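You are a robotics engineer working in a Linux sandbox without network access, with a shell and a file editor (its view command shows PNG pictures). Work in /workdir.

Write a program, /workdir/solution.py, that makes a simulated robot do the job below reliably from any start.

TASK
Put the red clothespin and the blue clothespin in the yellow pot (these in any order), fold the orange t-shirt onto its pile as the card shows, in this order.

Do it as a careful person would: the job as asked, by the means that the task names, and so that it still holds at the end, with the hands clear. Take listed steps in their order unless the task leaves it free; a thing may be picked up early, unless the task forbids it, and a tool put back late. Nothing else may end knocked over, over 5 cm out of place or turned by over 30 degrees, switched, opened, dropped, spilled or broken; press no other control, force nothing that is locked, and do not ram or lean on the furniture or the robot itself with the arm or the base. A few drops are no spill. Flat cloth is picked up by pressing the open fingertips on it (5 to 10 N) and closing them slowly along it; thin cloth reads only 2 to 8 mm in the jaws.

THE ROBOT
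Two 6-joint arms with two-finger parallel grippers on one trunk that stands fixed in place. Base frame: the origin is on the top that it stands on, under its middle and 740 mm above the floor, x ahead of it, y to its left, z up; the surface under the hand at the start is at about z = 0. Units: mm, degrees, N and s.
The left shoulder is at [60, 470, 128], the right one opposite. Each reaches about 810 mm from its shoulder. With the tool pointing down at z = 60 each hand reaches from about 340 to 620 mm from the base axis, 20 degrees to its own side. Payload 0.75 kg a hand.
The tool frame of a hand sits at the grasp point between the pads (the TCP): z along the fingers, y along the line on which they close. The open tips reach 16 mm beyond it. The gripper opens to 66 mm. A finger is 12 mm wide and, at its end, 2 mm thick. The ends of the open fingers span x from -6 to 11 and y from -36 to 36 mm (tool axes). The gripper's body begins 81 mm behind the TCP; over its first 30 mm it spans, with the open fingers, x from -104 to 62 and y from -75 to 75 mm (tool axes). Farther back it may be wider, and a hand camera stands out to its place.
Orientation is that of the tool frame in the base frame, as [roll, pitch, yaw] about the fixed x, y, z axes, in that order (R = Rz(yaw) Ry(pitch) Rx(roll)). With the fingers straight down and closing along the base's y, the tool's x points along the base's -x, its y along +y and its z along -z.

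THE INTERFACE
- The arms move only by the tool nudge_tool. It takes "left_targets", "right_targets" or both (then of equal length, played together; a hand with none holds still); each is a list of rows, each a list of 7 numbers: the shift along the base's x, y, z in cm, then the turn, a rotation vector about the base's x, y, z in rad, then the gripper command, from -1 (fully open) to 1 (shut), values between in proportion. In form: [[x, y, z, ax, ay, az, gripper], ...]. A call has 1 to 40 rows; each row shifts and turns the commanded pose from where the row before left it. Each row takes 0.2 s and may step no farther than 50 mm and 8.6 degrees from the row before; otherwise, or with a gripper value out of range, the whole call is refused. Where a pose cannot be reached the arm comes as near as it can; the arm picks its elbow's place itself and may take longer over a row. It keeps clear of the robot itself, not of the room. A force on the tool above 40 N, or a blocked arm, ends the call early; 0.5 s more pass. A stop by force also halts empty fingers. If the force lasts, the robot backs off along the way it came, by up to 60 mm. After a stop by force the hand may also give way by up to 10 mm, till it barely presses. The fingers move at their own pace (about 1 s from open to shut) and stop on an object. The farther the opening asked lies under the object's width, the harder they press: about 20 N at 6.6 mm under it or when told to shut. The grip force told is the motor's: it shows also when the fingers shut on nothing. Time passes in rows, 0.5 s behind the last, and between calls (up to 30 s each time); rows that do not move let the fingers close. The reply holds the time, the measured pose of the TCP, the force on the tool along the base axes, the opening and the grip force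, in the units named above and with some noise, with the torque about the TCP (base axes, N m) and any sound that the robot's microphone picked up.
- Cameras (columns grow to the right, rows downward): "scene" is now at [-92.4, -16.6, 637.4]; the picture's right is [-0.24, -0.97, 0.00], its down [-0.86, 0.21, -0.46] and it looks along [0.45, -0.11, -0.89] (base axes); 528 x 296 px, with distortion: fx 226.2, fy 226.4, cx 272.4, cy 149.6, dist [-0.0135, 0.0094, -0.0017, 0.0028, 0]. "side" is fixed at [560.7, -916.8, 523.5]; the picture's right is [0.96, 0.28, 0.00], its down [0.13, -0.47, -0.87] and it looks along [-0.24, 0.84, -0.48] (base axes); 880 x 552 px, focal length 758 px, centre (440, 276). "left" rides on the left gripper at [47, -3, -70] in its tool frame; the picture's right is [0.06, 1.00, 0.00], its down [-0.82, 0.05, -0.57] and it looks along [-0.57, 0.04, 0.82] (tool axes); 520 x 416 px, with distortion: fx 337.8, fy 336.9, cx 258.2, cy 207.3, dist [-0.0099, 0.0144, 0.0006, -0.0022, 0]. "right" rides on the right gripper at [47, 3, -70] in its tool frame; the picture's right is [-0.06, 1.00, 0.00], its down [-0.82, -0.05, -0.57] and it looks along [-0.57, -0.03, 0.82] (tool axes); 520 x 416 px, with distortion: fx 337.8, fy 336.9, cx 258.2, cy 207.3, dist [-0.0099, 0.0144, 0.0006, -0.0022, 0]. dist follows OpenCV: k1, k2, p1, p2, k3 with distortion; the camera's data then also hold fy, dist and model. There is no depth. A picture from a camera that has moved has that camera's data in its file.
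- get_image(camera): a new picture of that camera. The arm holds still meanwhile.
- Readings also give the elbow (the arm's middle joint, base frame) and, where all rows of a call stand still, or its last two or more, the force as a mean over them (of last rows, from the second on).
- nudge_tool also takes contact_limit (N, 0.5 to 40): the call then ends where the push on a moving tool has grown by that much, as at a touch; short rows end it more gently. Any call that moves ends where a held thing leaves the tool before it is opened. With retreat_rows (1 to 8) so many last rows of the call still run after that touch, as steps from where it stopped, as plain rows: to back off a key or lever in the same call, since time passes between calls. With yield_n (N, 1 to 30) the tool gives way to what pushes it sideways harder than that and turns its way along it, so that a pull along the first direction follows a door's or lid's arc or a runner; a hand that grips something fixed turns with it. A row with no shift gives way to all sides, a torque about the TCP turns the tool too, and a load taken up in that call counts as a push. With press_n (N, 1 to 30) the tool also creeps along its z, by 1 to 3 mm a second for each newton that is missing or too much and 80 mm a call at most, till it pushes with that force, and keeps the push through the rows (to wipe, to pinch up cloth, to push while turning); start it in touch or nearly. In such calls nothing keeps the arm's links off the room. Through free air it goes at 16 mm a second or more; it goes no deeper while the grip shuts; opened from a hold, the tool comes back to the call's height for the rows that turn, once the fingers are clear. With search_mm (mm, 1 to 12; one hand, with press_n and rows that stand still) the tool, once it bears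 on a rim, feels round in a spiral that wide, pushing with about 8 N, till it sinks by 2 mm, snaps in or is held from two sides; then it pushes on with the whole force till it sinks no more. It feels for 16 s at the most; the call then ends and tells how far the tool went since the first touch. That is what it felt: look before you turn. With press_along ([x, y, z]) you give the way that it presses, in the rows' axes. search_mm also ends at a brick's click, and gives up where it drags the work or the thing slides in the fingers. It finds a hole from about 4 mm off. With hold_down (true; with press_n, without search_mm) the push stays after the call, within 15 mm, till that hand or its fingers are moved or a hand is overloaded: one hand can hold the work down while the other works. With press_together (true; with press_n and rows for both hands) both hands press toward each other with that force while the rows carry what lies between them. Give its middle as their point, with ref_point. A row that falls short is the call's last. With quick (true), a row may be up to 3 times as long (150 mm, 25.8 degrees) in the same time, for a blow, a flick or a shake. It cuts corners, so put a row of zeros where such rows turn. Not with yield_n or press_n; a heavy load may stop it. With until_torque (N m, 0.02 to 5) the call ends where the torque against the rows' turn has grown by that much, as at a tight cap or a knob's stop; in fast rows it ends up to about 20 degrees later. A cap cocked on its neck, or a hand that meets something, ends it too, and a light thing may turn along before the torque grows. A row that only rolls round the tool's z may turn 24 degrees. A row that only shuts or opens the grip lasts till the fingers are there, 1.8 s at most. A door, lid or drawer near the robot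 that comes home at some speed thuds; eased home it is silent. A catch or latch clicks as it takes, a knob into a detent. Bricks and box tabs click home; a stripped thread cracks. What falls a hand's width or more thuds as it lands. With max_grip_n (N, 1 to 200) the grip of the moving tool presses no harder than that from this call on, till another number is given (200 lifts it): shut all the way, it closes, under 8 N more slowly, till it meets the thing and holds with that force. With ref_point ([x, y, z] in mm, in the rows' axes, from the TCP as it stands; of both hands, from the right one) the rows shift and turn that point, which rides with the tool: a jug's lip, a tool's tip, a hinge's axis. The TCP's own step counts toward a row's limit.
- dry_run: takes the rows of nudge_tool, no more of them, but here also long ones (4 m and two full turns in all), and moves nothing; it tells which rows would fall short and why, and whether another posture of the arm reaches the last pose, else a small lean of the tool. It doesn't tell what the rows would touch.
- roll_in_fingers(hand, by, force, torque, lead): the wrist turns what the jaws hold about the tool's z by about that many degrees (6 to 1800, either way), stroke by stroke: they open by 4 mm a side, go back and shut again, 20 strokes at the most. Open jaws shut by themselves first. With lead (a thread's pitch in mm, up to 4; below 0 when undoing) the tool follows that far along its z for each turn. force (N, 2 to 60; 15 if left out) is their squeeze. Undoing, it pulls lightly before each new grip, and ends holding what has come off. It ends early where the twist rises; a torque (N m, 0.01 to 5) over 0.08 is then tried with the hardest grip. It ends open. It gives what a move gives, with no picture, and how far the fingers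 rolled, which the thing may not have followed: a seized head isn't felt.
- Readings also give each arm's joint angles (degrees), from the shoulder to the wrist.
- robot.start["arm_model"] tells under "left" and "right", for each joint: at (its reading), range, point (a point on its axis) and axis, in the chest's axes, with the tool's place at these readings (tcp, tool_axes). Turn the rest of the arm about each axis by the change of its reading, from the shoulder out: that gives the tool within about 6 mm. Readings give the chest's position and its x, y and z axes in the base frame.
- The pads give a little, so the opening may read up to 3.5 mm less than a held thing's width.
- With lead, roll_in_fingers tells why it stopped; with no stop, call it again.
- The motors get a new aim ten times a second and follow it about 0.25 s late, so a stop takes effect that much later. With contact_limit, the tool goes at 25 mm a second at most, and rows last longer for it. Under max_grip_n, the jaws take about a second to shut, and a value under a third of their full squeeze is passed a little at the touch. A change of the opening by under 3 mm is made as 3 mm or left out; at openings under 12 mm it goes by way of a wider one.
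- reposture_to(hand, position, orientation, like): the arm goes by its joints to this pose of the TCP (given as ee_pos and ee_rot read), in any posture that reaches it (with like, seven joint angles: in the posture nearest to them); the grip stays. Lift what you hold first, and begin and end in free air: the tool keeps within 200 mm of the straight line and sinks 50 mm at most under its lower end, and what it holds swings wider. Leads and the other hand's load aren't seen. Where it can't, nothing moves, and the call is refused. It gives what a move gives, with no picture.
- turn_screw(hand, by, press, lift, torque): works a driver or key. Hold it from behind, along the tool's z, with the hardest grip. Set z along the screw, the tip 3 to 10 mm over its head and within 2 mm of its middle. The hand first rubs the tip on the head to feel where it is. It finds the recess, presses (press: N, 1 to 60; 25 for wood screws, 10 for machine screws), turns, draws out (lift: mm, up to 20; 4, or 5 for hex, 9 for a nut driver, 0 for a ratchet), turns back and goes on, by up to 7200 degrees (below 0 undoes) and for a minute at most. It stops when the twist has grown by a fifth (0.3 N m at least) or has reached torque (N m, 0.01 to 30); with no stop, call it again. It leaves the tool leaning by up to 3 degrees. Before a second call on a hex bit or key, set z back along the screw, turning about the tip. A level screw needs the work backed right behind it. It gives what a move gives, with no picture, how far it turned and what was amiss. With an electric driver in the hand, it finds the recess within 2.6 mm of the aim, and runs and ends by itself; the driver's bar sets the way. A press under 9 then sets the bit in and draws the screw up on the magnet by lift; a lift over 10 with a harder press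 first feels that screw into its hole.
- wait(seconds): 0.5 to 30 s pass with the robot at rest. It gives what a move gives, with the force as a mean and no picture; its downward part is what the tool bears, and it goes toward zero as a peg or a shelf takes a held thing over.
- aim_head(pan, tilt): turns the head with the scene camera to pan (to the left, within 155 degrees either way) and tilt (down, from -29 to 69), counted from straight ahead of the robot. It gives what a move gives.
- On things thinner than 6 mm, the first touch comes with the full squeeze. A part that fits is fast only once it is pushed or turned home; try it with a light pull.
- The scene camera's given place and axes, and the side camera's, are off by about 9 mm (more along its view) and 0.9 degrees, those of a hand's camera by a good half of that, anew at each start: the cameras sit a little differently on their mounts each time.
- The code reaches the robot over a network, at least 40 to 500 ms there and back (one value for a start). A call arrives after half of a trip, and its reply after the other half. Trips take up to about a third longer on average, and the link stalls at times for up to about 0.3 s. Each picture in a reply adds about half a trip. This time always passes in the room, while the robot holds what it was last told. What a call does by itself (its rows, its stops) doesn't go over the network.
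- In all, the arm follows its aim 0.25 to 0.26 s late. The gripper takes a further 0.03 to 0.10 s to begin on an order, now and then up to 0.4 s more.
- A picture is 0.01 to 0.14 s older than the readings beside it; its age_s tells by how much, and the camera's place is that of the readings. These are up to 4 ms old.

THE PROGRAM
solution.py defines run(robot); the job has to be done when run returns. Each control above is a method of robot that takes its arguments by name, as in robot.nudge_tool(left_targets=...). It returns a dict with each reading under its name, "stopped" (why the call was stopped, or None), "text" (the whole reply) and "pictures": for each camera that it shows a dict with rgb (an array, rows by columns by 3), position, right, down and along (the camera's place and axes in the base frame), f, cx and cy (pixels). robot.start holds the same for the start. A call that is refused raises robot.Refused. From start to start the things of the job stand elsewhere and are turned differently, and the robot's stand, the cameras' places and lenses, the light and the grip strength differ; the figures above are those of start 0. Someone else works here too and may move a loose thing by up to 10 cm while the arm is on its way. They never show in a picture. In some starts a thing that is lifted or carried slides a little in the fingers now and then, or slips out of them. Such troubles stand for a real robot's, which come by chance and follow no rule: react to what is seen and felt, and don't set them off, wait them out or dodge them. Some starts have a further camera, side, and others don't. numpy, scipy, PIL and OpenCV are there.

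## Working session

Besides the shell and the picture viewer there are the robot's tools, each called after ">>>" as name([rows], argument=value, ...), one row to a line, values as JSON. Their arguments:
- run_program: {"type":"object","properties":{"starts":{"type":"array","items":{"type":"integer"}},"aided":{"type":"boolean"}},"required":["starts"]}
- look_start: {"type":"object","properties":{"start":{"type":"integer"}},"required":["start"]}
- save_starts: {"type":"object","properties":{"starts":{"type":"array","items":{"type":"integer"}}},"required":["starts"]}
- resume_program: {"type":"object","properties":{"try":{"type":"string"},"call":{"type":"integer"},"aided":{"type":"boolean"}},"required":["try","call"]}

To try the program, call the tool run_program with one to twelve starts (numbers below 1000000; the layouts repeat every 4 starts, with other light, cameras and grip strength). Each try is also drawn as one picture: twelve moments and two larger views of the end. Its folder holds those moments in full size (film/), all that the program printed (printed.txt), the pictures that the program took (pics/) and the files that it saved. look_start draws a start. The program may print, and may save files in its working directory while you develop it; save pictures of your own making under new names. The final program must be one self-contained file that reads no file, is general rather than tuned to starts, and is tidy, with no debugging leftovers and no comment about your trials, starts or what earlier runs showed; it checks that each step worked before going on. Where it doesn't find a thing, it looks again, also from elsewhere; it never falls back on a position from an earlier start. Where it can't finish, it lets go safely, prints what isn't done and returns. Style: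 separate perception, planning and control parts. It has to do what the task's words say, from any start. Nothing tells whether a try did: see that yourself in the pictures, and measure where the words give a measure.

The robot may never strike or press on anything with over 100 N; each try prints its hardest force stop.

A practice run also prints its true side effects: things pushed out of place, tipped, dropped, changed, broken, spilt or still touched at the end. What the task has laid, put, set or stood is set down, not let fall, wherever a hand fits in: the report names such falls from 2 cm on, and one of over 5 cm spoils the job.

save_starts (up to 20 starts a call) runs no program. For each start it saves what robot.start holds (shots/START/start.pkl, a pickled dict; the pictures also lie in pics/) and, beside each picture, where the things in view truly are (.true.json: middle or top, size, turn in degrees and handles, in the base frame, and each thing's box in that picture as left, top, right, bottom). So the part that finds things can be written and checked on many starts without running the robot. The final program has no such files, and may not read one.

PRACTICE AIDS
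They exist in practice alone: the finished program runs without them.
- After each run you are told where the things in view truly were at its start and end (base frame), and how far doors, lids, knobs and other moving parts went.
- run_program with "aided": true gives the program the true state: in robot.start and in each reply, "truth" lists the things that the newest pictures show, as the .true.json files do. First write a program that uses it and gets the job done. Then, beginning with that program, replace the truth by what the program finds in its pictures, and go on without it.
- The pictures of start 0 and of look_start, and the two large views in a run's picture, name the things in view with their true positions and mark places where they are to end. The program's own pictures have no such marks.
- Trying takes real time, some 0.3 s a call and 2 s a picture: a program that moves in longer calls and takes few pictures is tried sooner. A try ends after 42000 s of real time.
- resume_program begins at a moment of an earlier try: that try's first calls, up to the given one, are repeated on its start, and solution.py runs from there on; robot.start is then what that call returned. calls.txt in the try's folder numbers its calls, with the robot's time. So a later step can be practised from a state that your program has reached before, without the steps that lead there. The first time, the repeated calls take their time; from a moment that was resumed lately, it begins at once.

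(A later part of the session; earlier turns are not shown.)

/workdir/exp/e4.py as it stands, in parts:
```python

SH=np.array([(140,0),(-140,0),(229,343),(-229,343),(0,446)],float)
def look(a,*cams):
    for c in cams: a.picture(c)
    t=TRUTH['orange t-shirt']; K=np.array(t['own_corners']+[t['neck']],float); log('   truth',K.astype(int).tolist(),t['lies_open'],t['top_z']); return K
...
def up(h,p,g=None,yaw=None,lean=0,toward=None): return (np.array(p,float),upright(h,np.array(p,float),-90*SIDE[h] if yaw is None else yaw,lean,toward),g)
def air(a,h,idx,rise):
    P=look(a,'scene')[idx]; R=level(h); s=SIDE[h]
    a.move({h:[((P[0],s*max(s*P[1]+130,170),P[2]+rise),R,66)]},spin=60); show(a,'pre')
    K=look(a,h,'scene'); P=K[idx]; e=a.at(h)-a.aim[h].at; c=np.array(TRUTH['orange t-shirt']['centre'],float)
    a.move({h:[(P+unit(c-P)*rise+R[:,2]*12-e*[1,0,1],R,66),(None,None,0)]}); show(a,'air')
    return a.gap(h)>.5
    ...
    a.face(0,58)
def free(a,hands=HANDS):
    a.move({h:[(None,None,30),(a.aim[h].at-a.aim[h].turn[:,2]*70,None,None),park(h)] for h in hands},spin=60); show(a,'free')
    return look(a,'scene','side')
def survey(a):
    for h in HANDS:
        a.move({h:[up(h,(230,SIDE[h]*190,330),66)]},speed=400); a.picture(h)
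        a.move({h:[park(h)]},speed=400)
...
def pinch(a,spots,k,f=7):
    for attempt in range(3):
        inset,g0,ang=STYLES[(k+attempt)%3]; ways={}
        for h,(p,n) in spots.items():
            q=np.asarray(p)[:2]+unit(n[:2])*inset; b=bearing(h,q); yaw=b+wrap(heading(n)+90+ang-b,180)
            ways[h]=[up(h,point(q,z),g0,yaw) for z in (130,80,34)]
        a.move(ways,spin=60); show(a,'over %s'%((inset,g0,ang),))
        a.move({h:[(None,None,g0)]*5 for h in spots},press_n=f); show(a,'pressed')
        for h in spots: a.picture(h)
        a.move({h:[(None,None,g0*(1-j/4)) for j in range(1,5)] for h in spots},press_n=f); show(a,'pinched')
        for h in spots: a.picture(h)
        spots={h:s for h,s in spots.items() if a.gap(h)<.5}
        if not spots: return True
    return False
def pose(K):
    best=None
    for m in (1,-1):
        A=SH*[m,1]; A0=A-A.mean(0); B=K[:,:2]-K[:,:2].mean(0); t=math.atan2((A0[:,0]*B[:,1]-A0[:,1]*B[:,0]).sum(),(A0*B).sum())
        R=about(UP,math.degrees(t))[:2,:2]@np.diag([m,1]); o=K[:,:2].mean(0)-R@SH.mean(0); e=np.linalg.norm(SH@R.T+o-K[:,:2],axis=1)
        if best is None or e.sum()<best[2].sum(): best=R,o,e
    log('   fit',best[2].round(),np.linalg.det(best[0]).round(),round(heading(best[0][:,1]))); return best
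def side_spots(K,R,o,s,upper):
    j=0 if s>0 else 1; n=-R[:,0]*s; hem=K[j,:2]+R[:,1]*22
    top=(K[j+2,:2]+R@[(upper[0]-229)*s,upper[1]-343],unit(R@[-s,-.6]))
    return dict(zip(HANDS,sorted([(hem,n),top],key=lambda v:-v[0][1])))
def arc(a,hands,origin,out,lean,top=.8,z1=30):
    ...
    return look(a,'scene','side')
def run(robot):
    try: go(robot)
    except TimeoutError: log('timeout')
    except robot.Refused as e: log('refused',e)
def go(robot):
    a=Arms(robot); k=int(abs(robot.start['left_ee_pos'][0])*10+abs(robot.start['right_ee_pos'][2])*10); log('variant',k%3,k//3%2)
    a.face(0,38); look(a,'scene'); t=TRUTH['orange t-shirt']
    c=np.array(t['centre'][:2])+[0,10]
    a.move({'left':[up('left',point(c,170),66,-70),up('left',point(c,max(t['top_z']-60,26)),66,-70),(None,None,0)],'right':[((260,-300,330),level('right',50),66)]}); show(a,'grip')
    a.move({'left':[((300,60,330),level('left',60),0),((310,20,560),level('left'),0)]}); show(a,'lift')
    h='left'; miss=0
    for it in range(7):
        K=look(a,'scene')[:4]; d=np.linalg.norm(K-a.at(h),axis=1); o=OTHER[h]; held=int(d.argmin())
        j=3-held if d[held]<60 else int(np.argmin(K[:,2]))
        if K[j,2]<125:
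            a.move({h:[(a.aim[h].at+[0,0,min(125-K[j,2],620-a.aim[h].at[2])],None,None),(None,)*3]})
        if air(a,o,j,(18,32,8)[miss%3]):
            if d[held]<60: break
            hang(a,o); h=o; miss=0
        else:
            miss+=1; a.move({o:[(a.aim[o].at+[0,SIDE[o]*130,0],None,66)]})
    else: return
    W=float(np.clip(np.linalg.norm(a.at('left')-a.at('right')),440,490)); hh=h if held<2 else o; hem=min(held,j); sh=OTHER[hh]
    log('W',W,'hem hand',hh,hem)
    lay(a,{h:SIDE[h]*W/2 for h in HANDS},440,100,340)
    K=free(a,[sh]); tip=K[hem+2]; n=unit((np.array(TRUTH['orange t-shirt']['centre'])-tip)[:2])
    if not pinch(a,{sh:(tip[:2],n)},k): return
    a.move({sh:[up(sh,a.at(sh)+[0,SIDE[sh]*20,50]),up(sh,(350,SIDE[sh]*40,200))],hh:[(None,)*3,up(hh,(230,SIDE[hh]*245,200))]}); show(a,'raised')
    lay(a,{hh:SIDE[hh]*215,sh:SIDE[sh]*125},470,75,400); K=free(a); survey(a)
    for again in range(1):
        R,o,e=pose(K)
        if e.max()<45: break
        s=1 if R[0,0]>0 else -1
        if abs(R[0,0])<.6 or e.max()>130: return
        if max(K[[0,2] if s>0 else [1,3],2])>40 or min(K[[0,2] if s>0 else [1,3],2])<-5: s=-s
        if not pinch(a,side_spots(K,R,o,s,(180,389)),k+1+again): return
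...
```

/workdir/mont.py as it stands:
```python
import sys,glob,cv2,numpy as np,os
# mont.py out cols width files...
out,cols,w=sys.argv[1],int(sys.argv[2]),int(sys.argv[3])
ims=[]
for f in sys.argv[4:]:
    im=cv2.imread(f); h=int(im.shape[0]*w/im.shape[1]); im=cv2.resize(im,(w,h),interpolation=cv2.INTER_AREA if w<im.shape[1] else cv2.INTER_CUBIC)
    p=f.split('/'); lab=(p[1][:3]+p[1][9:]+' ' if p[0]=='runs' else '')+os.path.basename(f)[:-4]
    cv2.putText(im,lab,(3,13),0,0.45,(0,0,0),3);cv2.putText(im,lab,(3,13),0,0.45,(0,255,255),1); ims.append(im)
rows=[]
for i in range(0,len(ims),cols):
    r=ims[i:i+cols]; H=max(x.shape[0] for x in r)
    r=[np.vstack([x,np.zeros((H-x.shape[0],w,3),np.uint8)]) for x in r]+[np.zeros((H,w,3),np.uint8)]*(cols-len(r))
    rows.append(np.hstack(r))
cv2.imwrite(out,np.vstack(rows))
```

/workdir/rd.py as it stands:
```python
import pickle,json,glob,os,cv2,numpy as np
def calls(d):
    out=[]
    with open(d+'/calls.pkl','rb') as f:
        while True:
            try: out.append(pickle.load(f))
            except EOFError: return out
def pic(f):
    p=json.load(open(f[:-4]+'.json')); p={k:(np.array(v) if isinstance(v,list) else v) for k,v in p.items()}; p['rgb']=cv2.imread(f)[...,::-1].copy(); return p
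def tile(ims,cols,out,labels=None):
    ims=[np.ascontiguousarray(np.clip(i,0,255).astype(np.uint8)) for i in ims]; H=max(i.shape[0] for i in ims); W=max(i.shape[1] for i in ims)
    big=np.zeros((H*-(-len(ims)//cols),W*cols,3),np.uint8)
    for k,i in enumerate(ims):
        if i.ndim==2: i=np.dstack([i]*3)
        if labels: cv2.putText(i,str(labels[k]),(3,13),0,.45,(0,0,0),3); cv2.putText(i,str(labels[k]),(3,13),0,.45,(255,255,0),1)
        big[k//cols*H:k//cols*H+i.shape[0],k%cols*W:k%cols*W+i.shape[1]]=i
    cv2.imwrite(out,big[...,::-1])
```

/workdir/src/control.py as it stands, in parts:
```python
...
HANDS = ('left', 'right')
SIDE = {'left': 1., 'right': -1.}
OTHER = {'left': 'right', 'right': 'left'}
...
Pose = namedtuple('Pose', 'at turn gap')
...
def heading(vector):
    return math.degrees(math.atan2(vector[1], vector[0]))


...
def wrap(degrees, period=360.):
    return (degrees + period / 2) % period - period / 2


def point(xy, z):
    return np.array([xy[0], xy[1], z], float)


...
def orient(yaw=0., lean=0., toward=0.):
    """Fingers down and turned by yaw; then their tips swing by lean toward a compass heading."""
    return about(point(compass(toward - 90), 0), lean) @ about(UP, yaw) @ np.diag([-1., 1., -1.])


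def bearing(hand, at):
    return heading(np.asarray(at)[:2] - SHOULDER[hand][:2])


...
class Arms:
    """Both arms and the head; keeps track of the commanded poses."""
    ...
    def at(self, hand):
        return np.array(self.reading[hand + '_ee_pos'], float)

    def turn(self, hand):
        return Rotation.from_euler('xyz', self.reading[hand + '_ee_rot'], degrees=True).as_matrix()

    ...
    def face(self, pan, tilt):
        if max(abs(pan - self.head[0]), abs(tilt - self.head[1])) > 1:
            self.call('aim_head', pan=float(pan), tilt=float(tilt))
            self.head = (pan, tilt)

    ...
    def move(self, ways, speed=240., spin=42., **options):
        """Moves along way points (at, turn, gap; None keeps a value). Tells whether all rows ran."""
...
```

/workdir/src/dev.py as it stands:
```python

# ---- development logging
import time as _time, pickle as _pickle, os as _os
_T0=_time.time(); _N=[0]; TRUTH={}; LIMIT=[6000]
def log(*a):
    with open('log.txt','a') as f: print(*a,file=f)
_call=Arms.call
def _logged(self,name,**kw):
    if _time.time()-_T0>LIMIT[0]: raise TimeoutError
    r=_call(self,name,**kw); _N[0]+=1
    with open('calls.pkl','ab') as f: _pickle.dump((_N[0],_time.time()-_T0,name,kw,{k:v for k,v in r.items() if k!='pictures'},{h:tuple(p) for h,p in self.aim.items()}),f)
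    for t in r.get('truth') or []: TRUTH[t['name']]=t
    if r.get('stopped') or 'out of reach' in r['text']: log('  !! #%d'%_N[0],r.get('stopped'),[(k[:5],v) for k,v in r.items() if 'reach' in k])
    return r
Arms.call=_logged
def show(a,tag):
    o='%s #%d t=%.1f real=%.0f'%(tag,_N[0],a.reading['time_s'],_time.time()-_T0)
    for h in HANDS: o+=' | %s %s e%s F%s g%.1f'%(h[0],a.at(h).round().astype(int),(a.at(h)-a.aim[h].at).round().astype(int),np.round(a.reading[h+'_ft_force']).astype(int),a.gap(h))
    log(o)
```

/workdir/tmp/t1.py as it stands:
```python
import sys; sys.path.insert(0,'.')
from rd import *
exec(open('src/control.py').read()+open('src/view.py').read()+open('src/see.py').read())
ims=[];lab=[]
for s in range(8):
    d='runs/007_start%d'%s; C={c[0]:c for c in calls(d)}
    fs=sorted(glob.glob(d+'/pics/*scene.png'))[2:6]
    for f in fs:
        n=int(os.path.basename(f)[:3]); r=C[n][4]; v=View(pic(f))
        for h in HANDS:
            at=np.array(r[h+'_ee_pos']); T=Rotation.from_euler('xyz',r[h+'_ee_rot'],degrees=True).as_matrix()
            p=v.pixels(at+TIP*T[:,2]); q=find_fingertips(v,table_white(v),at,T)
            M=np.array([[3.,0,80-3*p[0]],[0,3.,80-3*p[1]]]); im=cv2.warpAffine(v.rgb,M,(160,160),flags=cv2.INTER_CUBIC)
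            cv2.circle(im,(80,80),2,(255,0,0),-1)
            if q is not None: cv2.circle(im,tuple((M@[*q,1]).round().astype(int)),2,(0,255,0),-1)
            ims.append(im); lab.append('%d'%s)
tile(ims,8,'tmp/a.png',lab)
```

View /workdir/tmp/a.png

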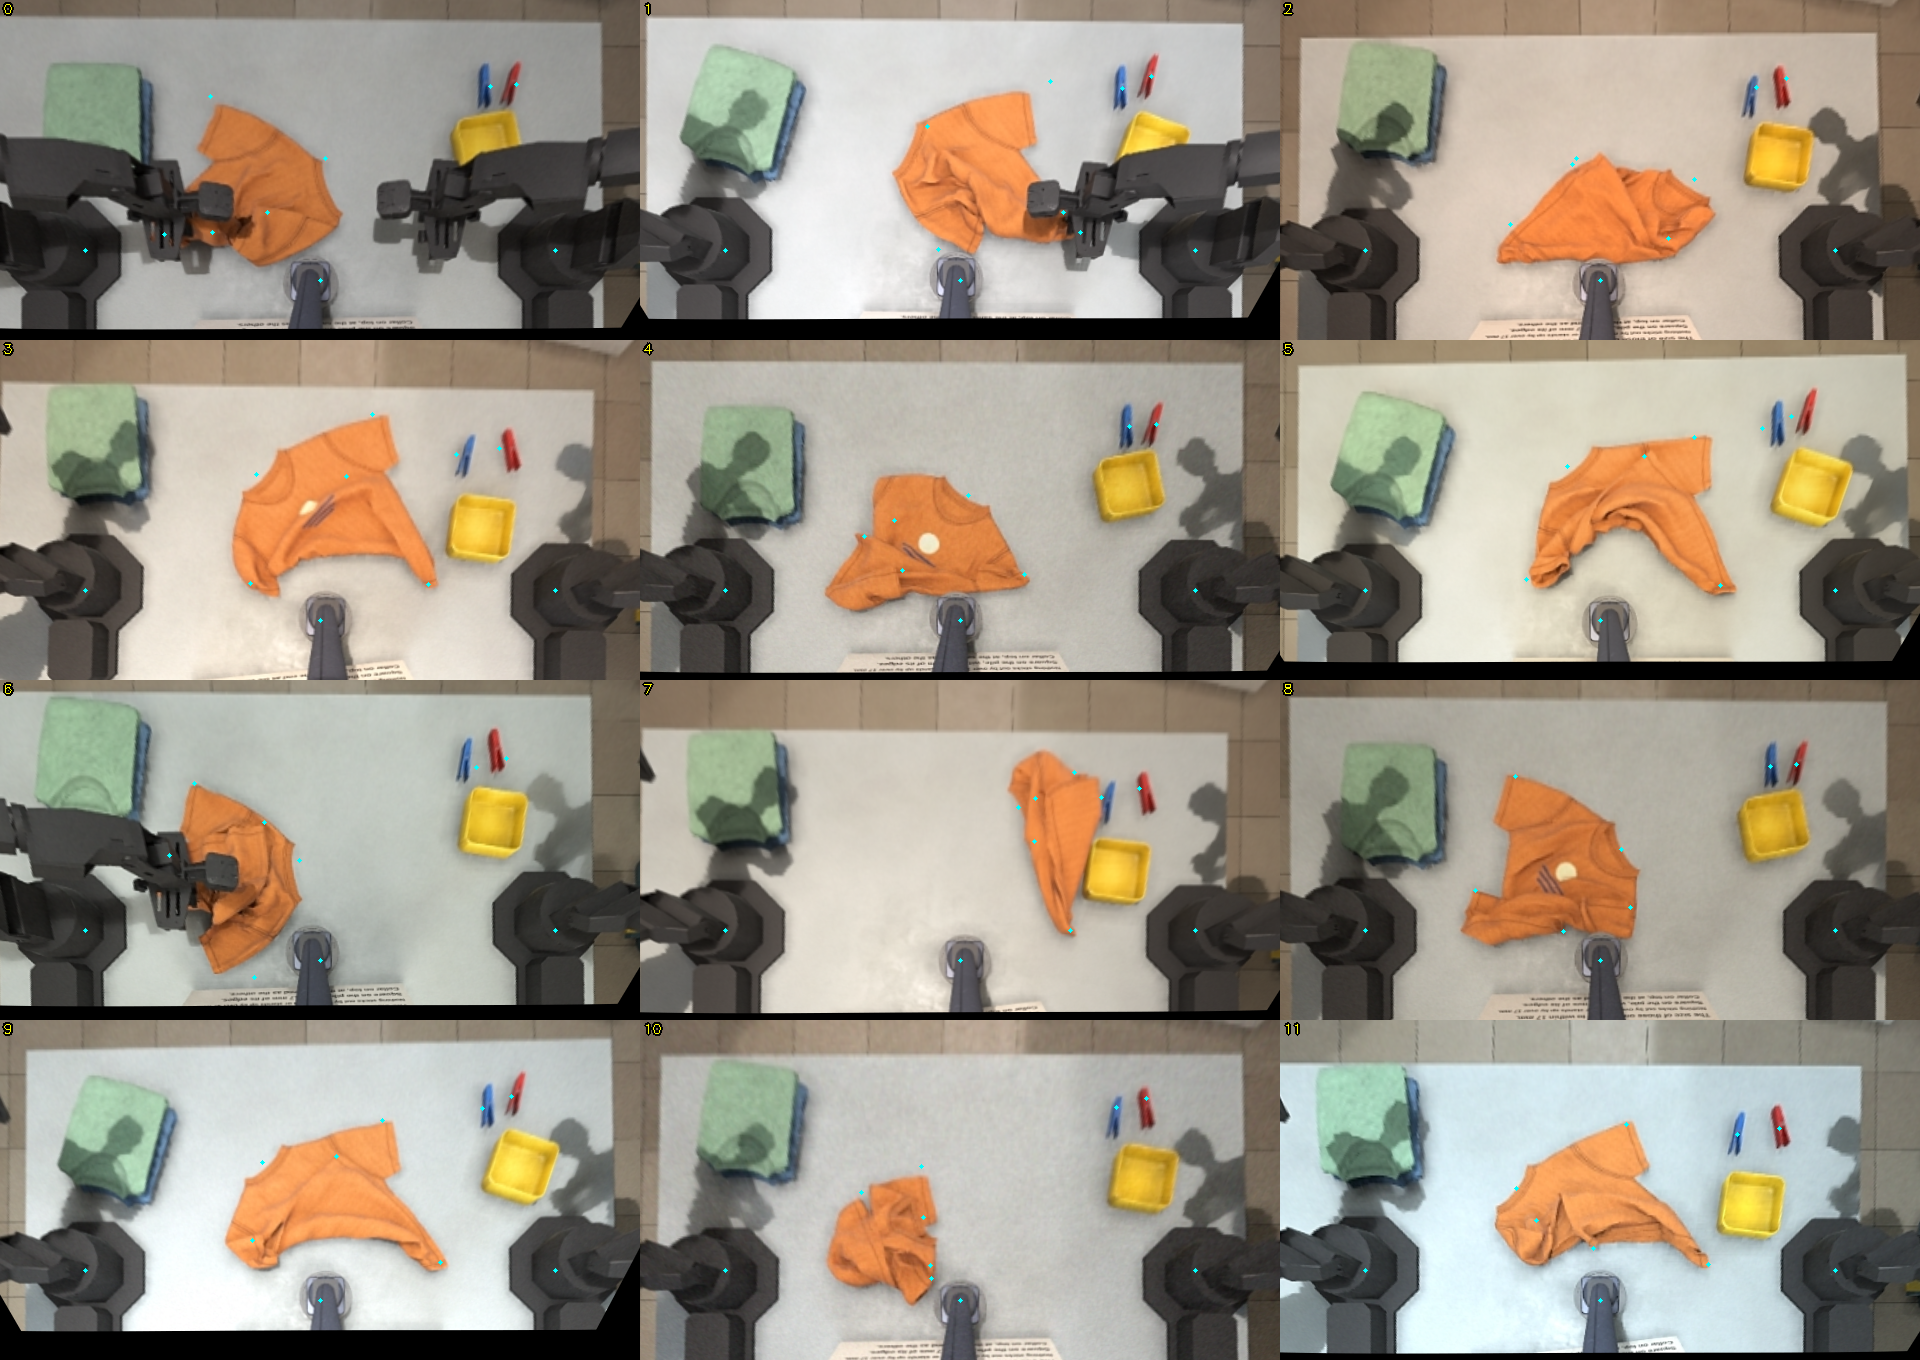

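```bash
cd /workdir && sed -i "s/r=C\[n\]\[4\]/r=[C[k][4] for k in range(1,n+1) if 'left_ee_pos' in C[k][4]][-1]/" tmp/t1.py && python3 tmp/t1.py && python3 -c "
from rd import *
C=calls('runs/007_start0'); print([(c[0],c[2]) for c in C[:8]]); print(C[2][4].keys())"
```

```text
[(1, 'aim_head'), (2, 'nudge_tool'), (3, 'get_image'), (4, 'nudge_tool'), (5, 'get_image'), (6, 'get_image'), (7, 'nudge_tool'), (8, 'nudge_tool')]
dict_keys(['stopped', 'text', 'taken', 'truth'])
```

View /workdir/tmp/a.png

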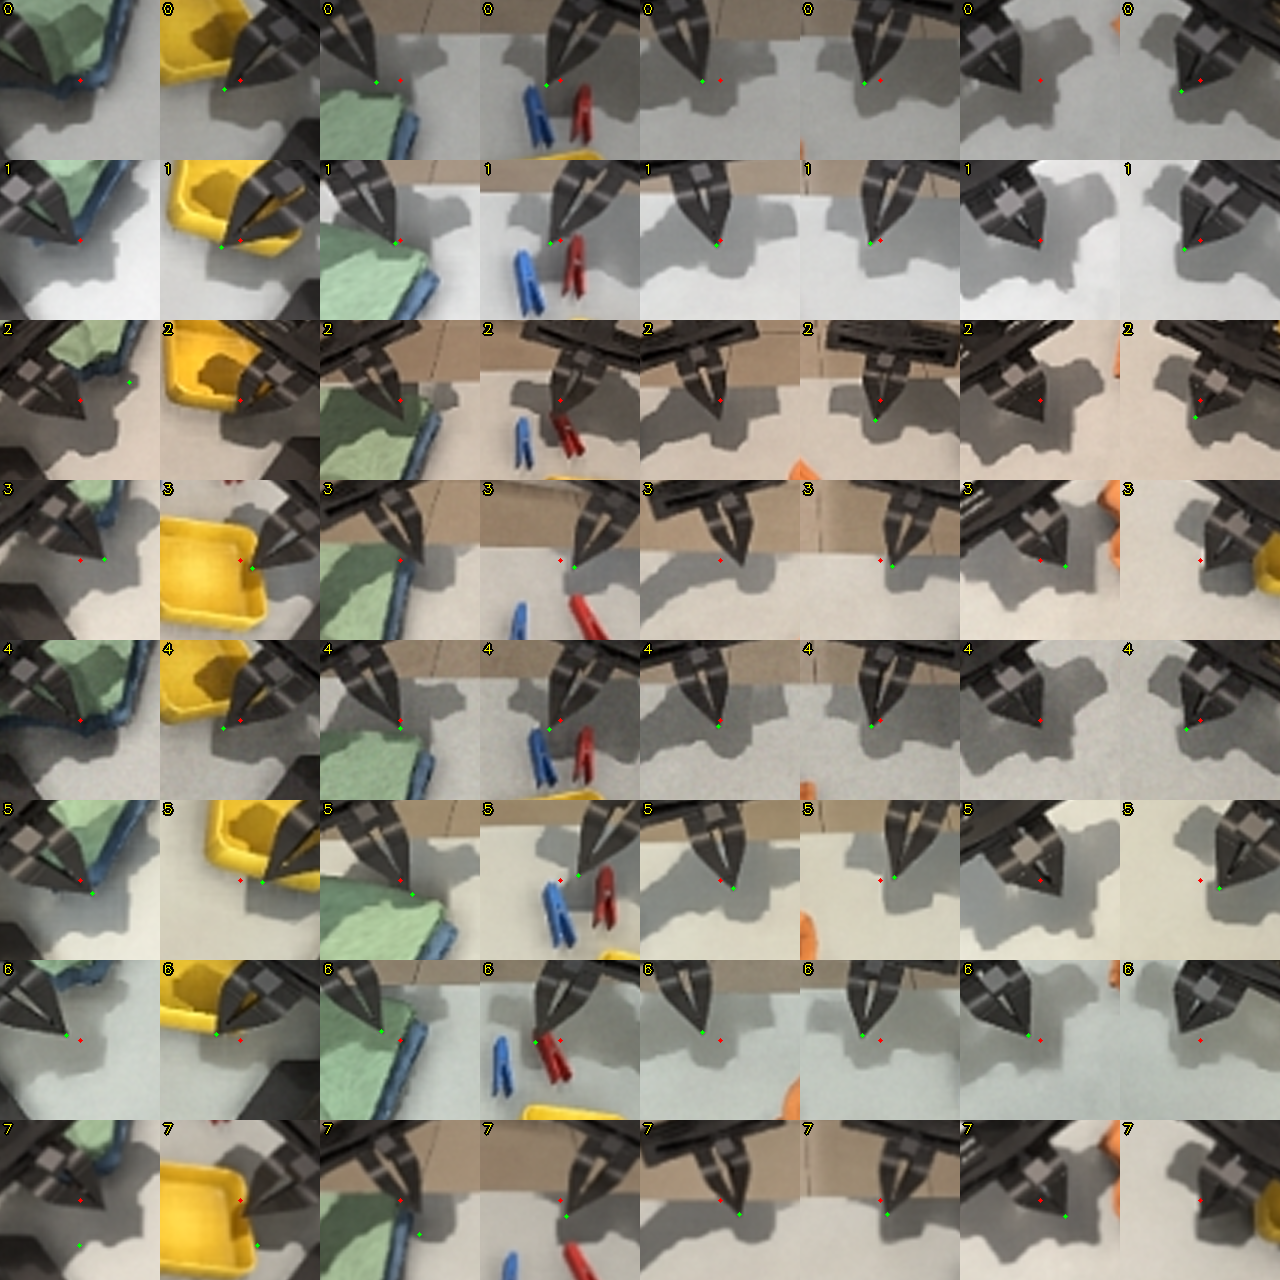

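```bash
cd /workdir && cat runs/006_start9/log.txt | cut -c1-250 | head -60; cat runs/006_start9/calls.txt | head -60 | cut -c1-80; ls runs/006_start9/pics | grep png | tr '\n' ' '
```

```text
variant 0 0
   truth [[278, -53, 1], [258, -3, 2], [277, 103, 1], [343, -50, 1], [276, 24, 44]] 0.18 113.0
grip #3 t=10.8 real=274 | l [284   1  51] e[ 0  3 -2] F[ 2 -2  2] g7.8 | r [ 259 -301  331] e[-1 -1  1] F[0 2 2] g65.9
lift #4 t=14.1 real=396 | l [317  18 554] e[ 7 -2 -6] F[ -8   7 -10] g7.4 | r [ 259 -301  331] e[-1 -1  1] F[1 1 1] g65.9
   truth [[334, -96, 246], [370, -36, 282], [320, 5, 414], [369, -33, 376], [314, 22, 507]] 0.11 585.0
   truth [[331, -80, 244], [367, -21, 281], [319, 8, 415], [366, -27, 376], [313, 22, 508]] 0.1 585.0
pre #7 t=15.9 real=450 | l [317  18 556] e[ 7 -2 -4] F[ -7   6 -10] g7.4 | r [ 328 -212  262] e[-2 -2  0] F[ 2 -1  3] g65.9
   truth [[340, -85, 245], [374, -24, 283], [321, 6, 415], [370, -29, 377], [313, 22, 508]] 0.1 585.0
air #10 t=19.0 real=546 | l [317  18 557] e[ 7 -2 -3] F[-5  7 -9] g7.4 | r [339 -72 256] e[-2 -4 -6] F[-4 -3  0] g2.2
hang #11 t=23.3 real=671 | l [282 201 330] e[2 1 0] F[ 5 -2  3] g65.5 | r [305 -57 583] e[ 5  3 -7] F[-5 -6 -9] g2.2
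   truth [[305, -47, 572], [338, -55, 313], [292, -69, 130], [379, -12, 300], [333, 17, 211]] 0.12 606.0
   truth [[305, -47, 572], [341, -60, 313], [307, -73, 132], [387, -23, 302], [344, 12, 212]] 0.11 606.0
pre #14 t=25.0 real=715 | l [384 173 316] e[-3  3 -4] F[-7  1 -2] g65.5 | r [305 -57 583] e[ 5  3 -7] F[-4 -4 -7] g2.2
   truth [[305, -47, 572], [339, -45, 313], [303, -56, 131], [377, 3, 301], [321, 31, 212]] 0.12 606.0
air #17 t=32.3 real=938 | l [366 -15 308] e[ 1  2 -5] F[-4  4  0] g3.0 | r [305 -57 584] e[ 5  3 -6] F[-3 -3 -4] g2.2
W 440.0 hem hand right 0
spread #18 t=35.2 real=1029 | l [430 204 338] e[-10 -16  -2] F[-11   2 -11] g2.6 | r [ 432 -206  335] e[-8 14 -5] F[-11  -1 -10] g2.2
   truth [[434, -222, 319], [438, -166, 34], [401, 102, 1], [453, 162, 306], [410, 220, 196]] 0.14 356.0
laid #22 t=40.5 real=1193 | l [102 213  45] e[ 2 -7 11] F[ 1 -9  4] g2.6 | r [ 101 -212   42] e[1 8 8] F[1 9 2] g2.2
free #24 t=45.0 real=1316 | l [197 400 299] e[-3  0 -1] F[-2  1 -5] g65.9 | r [ 100 -220   38] e[0 0 4] F[0 1 2] g2.2
   truth [[95, -237, 23], [374, -177, 2], [331, 120, 3], [37, -170, 2], [98, 84, 2]] 0.71 43.0
over (26, 36, 0) #27 t=48.4 real=1406 | l [317 102  38] e[2 2 4] F[0 0 3] g35.5 | r [ 100 -221   37] e[ 0 -1  3] F[ 0 -1  1] g2.2
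pressed #28 t=50.0 real=1459 | l [317 101  23] e[0 0 0] F[ 0 -2  5] g35.5 | r [ 100 -221   37] e[ 0 -1  3] F[0 0 2] g2.2
pinched #30 t=52.5 real=1541 | l [317  99  21] e[0 0 0] F[-2  2 10] g4.1 | r [ 100 -221   37] e[ 0 -1  3] F[1 0 1] g2.2
raised #32 t=55.7 real=1680 | l [352  44 185] e[  2   4 -15] F[-9 13 -5] g3.7 | r [ 227 -246  196] e[-3 -1 -4] F[-4 -4 -4] g2.2
spread #33 t=58.5 real=1761 | l [470 128 387] e[  0   3 -13] F[-11   9 -11] g3.7 | r [ 471 -212  397] e[ 1  3 -3] F[-12  -5 -10] g2.2
   truth [[477, -225, 381], [514, -33, 152], [504, 112, 357], [465, -133, 71], [469, 111, 159]] 0.17 402.0
laid #37 t=64.6 real=1943 | l [ 78 127  28] e[ 4  2 -6] F[ 2 -1  4] g3.7 | r [  75 -216   38] e[ 0 -1  4] F[0 1 3] g2.2
free #39 t=69.2 real=2056 | l [201 402 291] e[ 1  2 -9] F[-2  0 -5] g65.9 | r [ 198 -401  301] e[-2 -1  1] F[-3 -1 -4] g65.9
   truth [[75, -241, 8], [288, -31, 6], [119, 136, 31], [360, -125, 4], [275, 116, 2]] 0.53 38.0
   fit [ 79. 259.  74. 173.  66.] -1.0 70
1 1.5 s aim_head
2 1.6 s get_image
3 10.8 s nudge_tool
4 14.1 s nudge_tool
5 14.2 s get_image
6 14.5 s get_image
7 15.9 s nudge_tool
8 16.0 s get_image
9 16.2 s get_image
10 19.0 s nudge_tool
11 23.3 s nudge_tool
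12 23.4 s get_image
13 23.6 s get_image
14 25.0 s nudge_tool
15 25.1 s get_image
16 25.4 s get_image
17 32.3 s nudge_tool
18 35.2 s nudge_tool
19 36.4 s aim_head
20 36.5 s get_image
21 36.7 s get_image
22 40.5 s nudge_tool
23 41.8 s aim_head
24 45.0 s nudge_tool
25 45.2 s get_image
26 45.4 s get_image
27 48.4 s nudge_tool
28 50.0 s nudge_tool
29 50.1 s get_image
30 52.5 s nudge_tool
31 52.6 s get_image
32 55.7 s nudge_tool
33 58.5 s nudge_tool
34 59.8 s aim_head
35 60.0 s get_image
36 60.2 s get_image
37 64.6 s nudge_tool
38 65.9 s aim_head
39 69.2 s nudge_tool
40 69.3 s get_image
41 69.5 s get_image
42 71.5 s nudge_tool
43 71.7 s get_image
44 73.6 s nudge_tool
45 75.4 s nudge_tool
46 75.6 s get_image
47 77.5 s nudge_tool
000_left.png 000_right.png 000_scene.png 000_side.png 002_scene.png 006_scene.png 007_scene.png 009_right.png 010_scene.png 014_scene.png 015_scene.png 017_left.png 018_scene.png 023_scene.png 024_side.png 029_scene.png 030_side.png 033_left.png 036_left.png 041_scene.png 042_side.png 047_scene.png 048_side.png 050_left.png 054_right.png 
```

```bash
cd /workdir && P=runs/006_start9/pics; Q=runs/006_start5/pics; ls $Q | grep png | tr '\n' ' '; python3 mont.py tmp/a.png 3 600 $P/023_scene.png $P/024_side.png $P/029_scene.png $P/041_scene.png $P/042_side.png $P/047_scene.png $P/050_left.png $P/054_right.png $P/033_left.png
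```

```text
000_left.png 000_right.png 000_scene.png 000_side.png 002_scene.png 006_scene.png 007_scene.png 009_right.png 010_scene.png 014_scene.png 015_scene.png 017_left.png 018_scene.png 021_scene.png 022_scene.png 024_left.png 025_scene.png 030_scene.png 031_side.png 036_scene.png 037_side.png 041_left.png 044_left.png 049_scene.png 050_side.png 055_scene.png 056_side.png 058_left.png 062_right.png 
```

View /workdir/tmp/a.png

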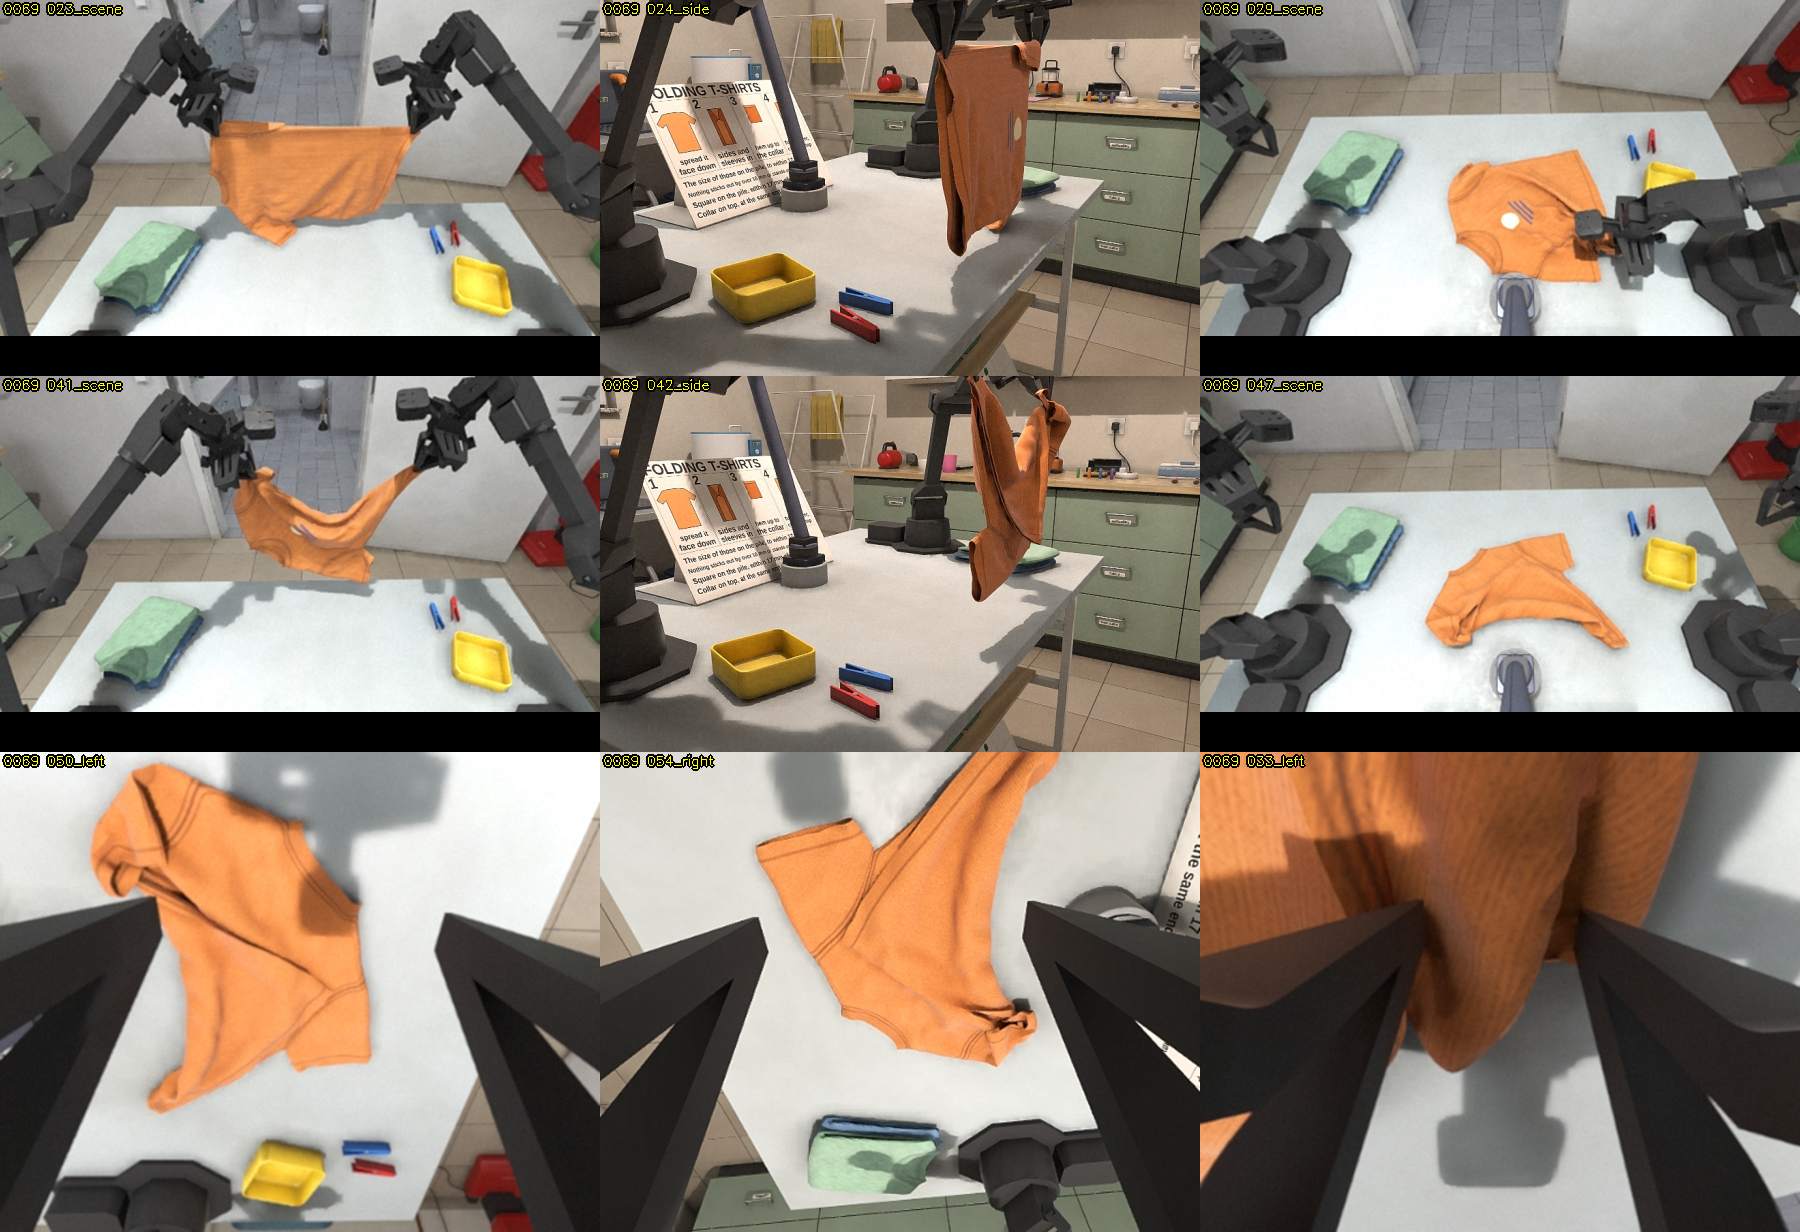

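```bash
cd /workdir && python3 - <<'E'
from rd import *
C=calls('runs/006_start9'); print(C[18][0],C[18][2]); 
for h,p in C[18][5].items(): print(h,p[0].round(1).tolist(),p[1].round(4).tolist(),p[2])
E
python3 - <<'E'
s=open('/workdir/exp/e4.py').read()
head=s[:s.index('def air(')]+s[s.index('def free('):s.index('def run(robot)')]
head=head.replace("SH=np.array([(140,0),(-140,0),(229,343),(-229,343),(0,446)],float)","SH=np.array([(140,0),(-140,0),(-229,343),(229,343),(0,446)],float)")
head=head.replace("(K[j+2,:2]+R@","(K[3-j,:2]+R@").replace("(200,400*SIDE[h],300)","(190,420*SIDE[h],300)")
head=head.replace("press_n=f)","press_n=f,press_along=[0,0,-1])")
body='''
def run(robot):
    try: go(robot)
    except TimeoutError: log('timeout')
    except robot.Refused as e: log('refused',e)
def go(robot):
    a=Arms(robot)
    for h in HANDS: a.aim[h]=Pose(np.array([440,220*SIDE[h],340.]),a.turn(h),0)
    a.move({'left':[up('left',(400,125,470))]+[(None,)*3]*2,'right':[up('right',(400,-215,390))]}); show(a,'relaxed'); look(a,'scene','side')
    a.move({'left':[up('left',(130,125,490)),(None,)*3,(None,)*3],'right':[up('right',(130,-215,401))]},speed=150); show(a,'near'); look(a,'side')
    a.face(0,60); x0=40
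    ways={h:[] for h in HANDS}
    for s in np.arange(1,9)/8:
        for h,y,L in (('left',125,458),('right',-215,369)):
            lay=458*s; r=max(L-lay,0)
            ways[h].append(up(h,(130+(x0+L-130)*min(lay/L,1),y,30+r*.9)))
    a.move(ways,speed=160); show(a,'laid'); look(a,'scene','side')
    K=free(a); survey(a)
    R,o,e=pose(K)
    for s,k in ((1,0),(-1,2)):
        s=s*(1 if R[0,0]>0 else -1)
        if not pinch(a,side_spots(K,R,o,s,(200,370)),k): return
        arc(a,HANDS,o+R[:,0]*s*90,R[:,0]*s,45); survey(a)
    h='left' if o[1]>0 else 'right'
    if not pinch(a,{h:(o,R[:,1])},0): return
    K=arc(a,[h],o+R[:,1]*228,-R[:,1],0,.6,38); survey(a)
    h=OTHER[h]; n=-R[:,1]; edge=o+R[:,1]*448; b=bearing(h,edge); yaw=b+wrap(heading(n)+90-b,180)
    T=orient(yaw,12,heading(n)); q=edge+n*14
    a.move({h:[(point(q,z),T,56) for z in (130,40)]}); a.move({h:[(None,None,56)]*5},press_n=7); show(a,'pressed'); look(a,h,'side')
    a.move({h:[(None,None,g) for g in (42,28,14,0)]},press_n=7)
    show(a,'packet'); look(a,h,'side'); p=a.at(h); T=orient(yaw)
    a.move({h:[(p+point(n*70,130),T,None),(p+point(n*120,250),T,None)]},speed=160); show(a,'packet up'); look(a,'scene','side',h)
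    a.move({h:[(p+point(n*x,z),T,None) for x,z in ((60,225),(50,195),(110,140),(190,80),(270,22))]},speed=130); show(a,'packet down'); look(a,'scene','side')
    free(a,[h]); survey(a)
'''
open('/workdir/exp/e6.py','w').write(head+body)
E
./mk.sh src/control.py src/view.py src/see.py src/dev.py exp/e6.py
```

```text
19 aim_head
left [440.0, 220.0, 340.0] [[0.0045, 0.9932, 0.1163], [0.9971, 0.0045, -0.0765], [-0.0765, 0.1163, -0.9903]] 0
right [440.0, -220.0, 340.0] [[0.0045, -0.9932, 0.1163], [-0.9971, 0.0045, 0.0765], [-0.0765, -0.1163, -0.9903]] 0
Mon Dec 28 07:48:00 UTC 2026
```

>>> resume_program(try="006_start9", call=19, aided=true)

```text
start 9: the program ran to its end; ended at 167 s after 101 calls; force stops 0; side effects: none; picture: runs/008_start9/film.png
truly, at the start (base frame, mm): red clothespin middle [408.0, -382.0, 9.0], turned 75.0 degrees; yellow pot top [251.0, -377.0, 4.0], turned 71.0 degrees; blue clothespin middle [385.0, -325.0, 9.0], turned 90.0 degrees; orange t-shirt middle [284.0, -12.0, 34.0], its own corners (two of the hem, then the upper outer ends) [[278.0, -53.0, 1.0], [258.0, -3.0, 2.0], [277.0, 103.0, 1.0], [343.0, -50.0, 1.0]], the middle of its top edge [276.0, 24.0, 44.0], 18% lying open; folded green t-shirt middle [318.0, 414.0, 31.0], turned 73.0 degrees; folded blue t-shirt middle [308.0, 412.0, 10.0], turned 70.0 degrees; pot middle [251.0, -377.0, 20.0], turned 71.0 degrees
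truly, at the end (base frame, mm): red clothespin middle [408.0, -382.0, 9.0], turned 75.0 degrees; yellow pot top [251.0, -377.0, 4.0], turned 71.0 degrees; blue clothespin middle [385.0, -325.0, 9.0], turned 90.0 degrees; orange t-shirt middle [340.0, 73.0, 13.0], its own corners (two of the hem, then the upper outer ends) [[290.0, 14.0, 11.0], [297.0, 4.0, 9.0], [181.0, 215.0, 2.0], [472.0, 90.0, 5.0]], the middle of its top edge [425.0, 211.0, 2.0], 50% lying open; folded green t-shirt middle [318.0, 414.0, 31.0], turned 73.0 degrees; folded blue t-shirt middle [308.0, 412.0, 10.0], turned 70.0 degrees; pot middle [251.0, -377.0, 20.0], turned 71.0 degrees
truly, parts that move: green mailer front wall turns from 90 (shut) to 0 (open) degrees: 0 at the start, 0 to 0 on the way, 0 at the end; green mailer right front ear turns from 90 (shut) to 0 (open) degrees: -0 at the start, -0 to -0 on the way, -0 at the end
```

```bash
cd /workdir; cat runs/008_start9/log.txt | cut -c1-250; ls runs/008_start9/pics | grep png | tr '\n' ' '
```

```text
relaxed #1 t=38.4 real=740 | l [408 119 456] e[  8  -6 -14] F[ 2 -3  0] g2.6 | r [ 406 -213  381] e[ 6  2 -9] F[9 6 7] g2.2
   truth [[408, -228, 364], [427, -153, 73], [441, 159, 81], [434, 112, 415], [369, 136, 321]] 0.2 471.0
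near #4 t=42.0 real=788 | l [133 124 490] e[ 3 -1  0] F[ -1   8 -14] g2.6 | r [ 130 -212  402] e[0 3 1] F[3 5 3] g2.2
   truth [[126, -229, 386], [156, -142, 97], [172, 158, 110], [151, 120, 442], [86, 131, 347]] 0.21 504.0
laid #7 t=49.2 real=880 | l [492 129  26] e[-6  4 -4] F[-12   9   1] g2.6 | r [ 402 -217   27] e[-7 -2 -3] F[-6 -4  1] g2.2
   truth [[401, -234, 12], [181, -146, 2], [199, 163, 1], [478, 118, 3], [379, 203, 4]] 0.79 34.0
free #10 t=53.8 real=924 | l [202 400 305] e[2 0 5] F[ 1 -1  2] g65.9 | r [ 200 -400  296] e[ 0  0 -4] F[ 0  0 -4] g65.9
   truth [[410, -236, 12], [181, -146, 2], [199, 163, 1], [475, 117, 4], [378, 204, 3]] 0.81 32.0
   fit [ 14.  44.  74. 104.  33.] 1.0 79
over (26, 36, 0) #19 t=65.2 real=952 | l [428 142  38] e[1 2 4] F[ 1 -1  3] g35.5 | r [ 389 -211   34] e[ 0 -2  0] F[1 0 3] g35.9
pressed #20 t=66.8 real=970 | l [428 142  22] e[0 0 0] F[ 1 -2  3] g35.5 | r [ 389 -210   18] e[0 0 0] F[0 0 5] g35.9
pinched #23 t=74.1 real=1108 | l [428 139  19] e[0 0 0] F[ 0 -2  9] g3.0 | r [ 390 -209   18] e[0 0 0] F[ 0  0 10] g2.6
folded #26 t=76.4 real=1159 | l [446 140  20] e[  0   5 -10] F[ 4 -4 -2] g3.0 | r [ 349 -202   27] e[-1 -1 -3] F[1 1 3] g2.6
   truth [[367, -241, 12], [180, -139, 2], [203, 172, 1], [487, 103, 5], [416, 193, 13]] 0.78 30.0
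   truth [[391, -250, 7], [179, -137, 2], [203, 172, 1], [491, 100, 5], [417, 199, 3]] 0.81 30.0
over (13, 40, 90) #40 t=91.8 real=1245 | l [242 178  32] e[ 0  3 -2] F[ 1 -1  3] g40.0 | r [ 198 -128   31] e[ 0 -1 -3] F[0 1 3] g39.6
pressed #41 t=93.4 real=1268 | l [243 176  21] e[0 0 0] F[ 0  1 14] g40.0 | r [ 198 -127   17] e[0 0 0] F[0 0 9] g40.0
pinched #44 t=100.7 real=1424 | l [241 175  20] e[0 0 0] F[-2  1 10] g3.0 | r [ 198 -126   17] e[0 0 0] F[ 0 -1  9] g4.4
folded #47 t=103.0 real=1514 | l [298 165  28] e[-6  2 -2] F[-8  7 10] g3.0 | r [ 225 -135   24] e[-4 -3 -6] F[-5 -5  2] g4.1
   truth [[391, -250, 7], [203, -130, 14], [243, 192, 23], [491, 100, 5], [412, 199, 2]] 0.72 46.0
   truth [[391, -250, 7], [186, -132, 2], [216, 189, 4], [491, 100, 5], [414, 199, 2]] 0.76 31.0
over (26, 36, 0) #61 t=118.1 real=1616 | l [202 401 295] e[ 2  1 -5] F[ 0 -2  2] g65.9 | r [ 288 -180   31] e[-2 -4 -3] F[1 1 3] g35.5
pressed #62 t=120.0 real=1639 | l [202 401 295] e[ 2  1 -5] F[ 1 -1  1] g65.9 | r [ 288 -178   18] e[0 0 0] F[ 1 -1  9] g35.9
pinched #64 t=122.2 real=1685 | l [202 401 295] e[ 2  1 -5] F[ 1 -1  2] g65.9 | r [ 289 -178   18] e[0 0 0] F[-1 -1  9] g2.6
folded #66 t=127.1 real=1798 | l [202 402 295] e[ 2  2 -5] F[ 0 -1  1] g65.9 | r [372 229  28] e[  3  -5 -10] F[ -7 -13   7] g2.2
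   truth [[319, 136, 7], [333, 149, 12], [185, 217, 3], [493, 96, 5], [428, 209, 2]] 0.39 61.0
  !! #70 None [('right', 'row 4 (row 4: joint 2 at its end (1 is at the shoulder); short by 23.0 mm and 0.0 degrees)')]
   truth [[318, 136, 10], [332, 148, 15], [185, 217, 3], [493, 96, 5], [427, 208, 2]] 0.39 60.0
pressed #80 t=143.5 real=1978 | l [369 223  27] e[0 0 0] F[ 1  2 12] g55.9 | r [ 199 -397  311] e[-1  3 11] F[3 3 3] g65.9
   truth [[318, 135, 10], [332, 148, 15], [185, 217, 3], [493, 95, 5], [427, 207, 2]] 0.39 60.0
packet #83 t=146.8 real=2101 | l [368 220  25] e[0 0 0] F[-2  2  9] g7.8 | r [ 198 -398  311] e[-2  2 11] F[2 3 3] g65.9
   truth [[318, 148, 14], [333, 159, 15], [184, 219, 2], [493, 96, 5], [423, 206, 3]] 0.38 56.0
packet up #86 t=150.0 real=2225 | l [346 104 263] e[  1   2 -12] F[-9 11 -8] g7.4 | r [ 199 -398  311] e[-1  2 11] F[3 3 2] g65.9
   truth [[314, 104, 174], [321, 86, 183], [181, 215, 3], [472, 89, 4], [425, 211, 2]] 0.36 276.0
packet down #90 t=154.8 real=2316 | l [315 -38  34] e[ -1   7 -13] F[-7 16  1] g7.4 | r [ 198 -398  310] e[-2  2 10] F[1 1 0] g65.9
   truth [[289, 8, 11], [297, -2, 9], [181, 215, 2], [472, 90, 5], [425, 211, 2]] 0.5 59.0
free #93 t=159.0 real=2367 | l [198 400 294] e[-2  0 -6] F[ 2 -2  0] g65.9 | r [ 198 -398  311] e[-2  2 11] F[0 2 1] g65.9
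   truth [[290, 14, 11], [297, 4, 9], [181, 215, 2], [472, 90, 5], [425, 211, 2]] 0.5 58.0
027_scene.png 028_side.png 030_side.png 034_scene.png 035_side.png 037_scene.png 038_side.png 040_left.png 044_right.png 049_left.png 050_right.png 053_left.png 054_right.png 056_scene.png 057_side.png 058_left.png 059_right.png 061_scene.png 062_side.png 064_left.png 068_right.png 073_left.png 074_right.png 077_left.png 078_right.png 080_scene.png 081_side.png 082_left.png 083_right.png 085_scene.png 086_side.png 088_left.png 092_right.png 097_right.png 099_right.png 102_scene.png 103_side.png 104_right.png 106_scene.png 107_side.png 109_left.png 113_right.png 117_left.png 118_side.png 121_left.png 122_side.png 124_scene.png 125_side.png 126_left.png 128_scene.png 129_side.png 131_scene.png 132_side.png 134_left.png 137_right.png 
```

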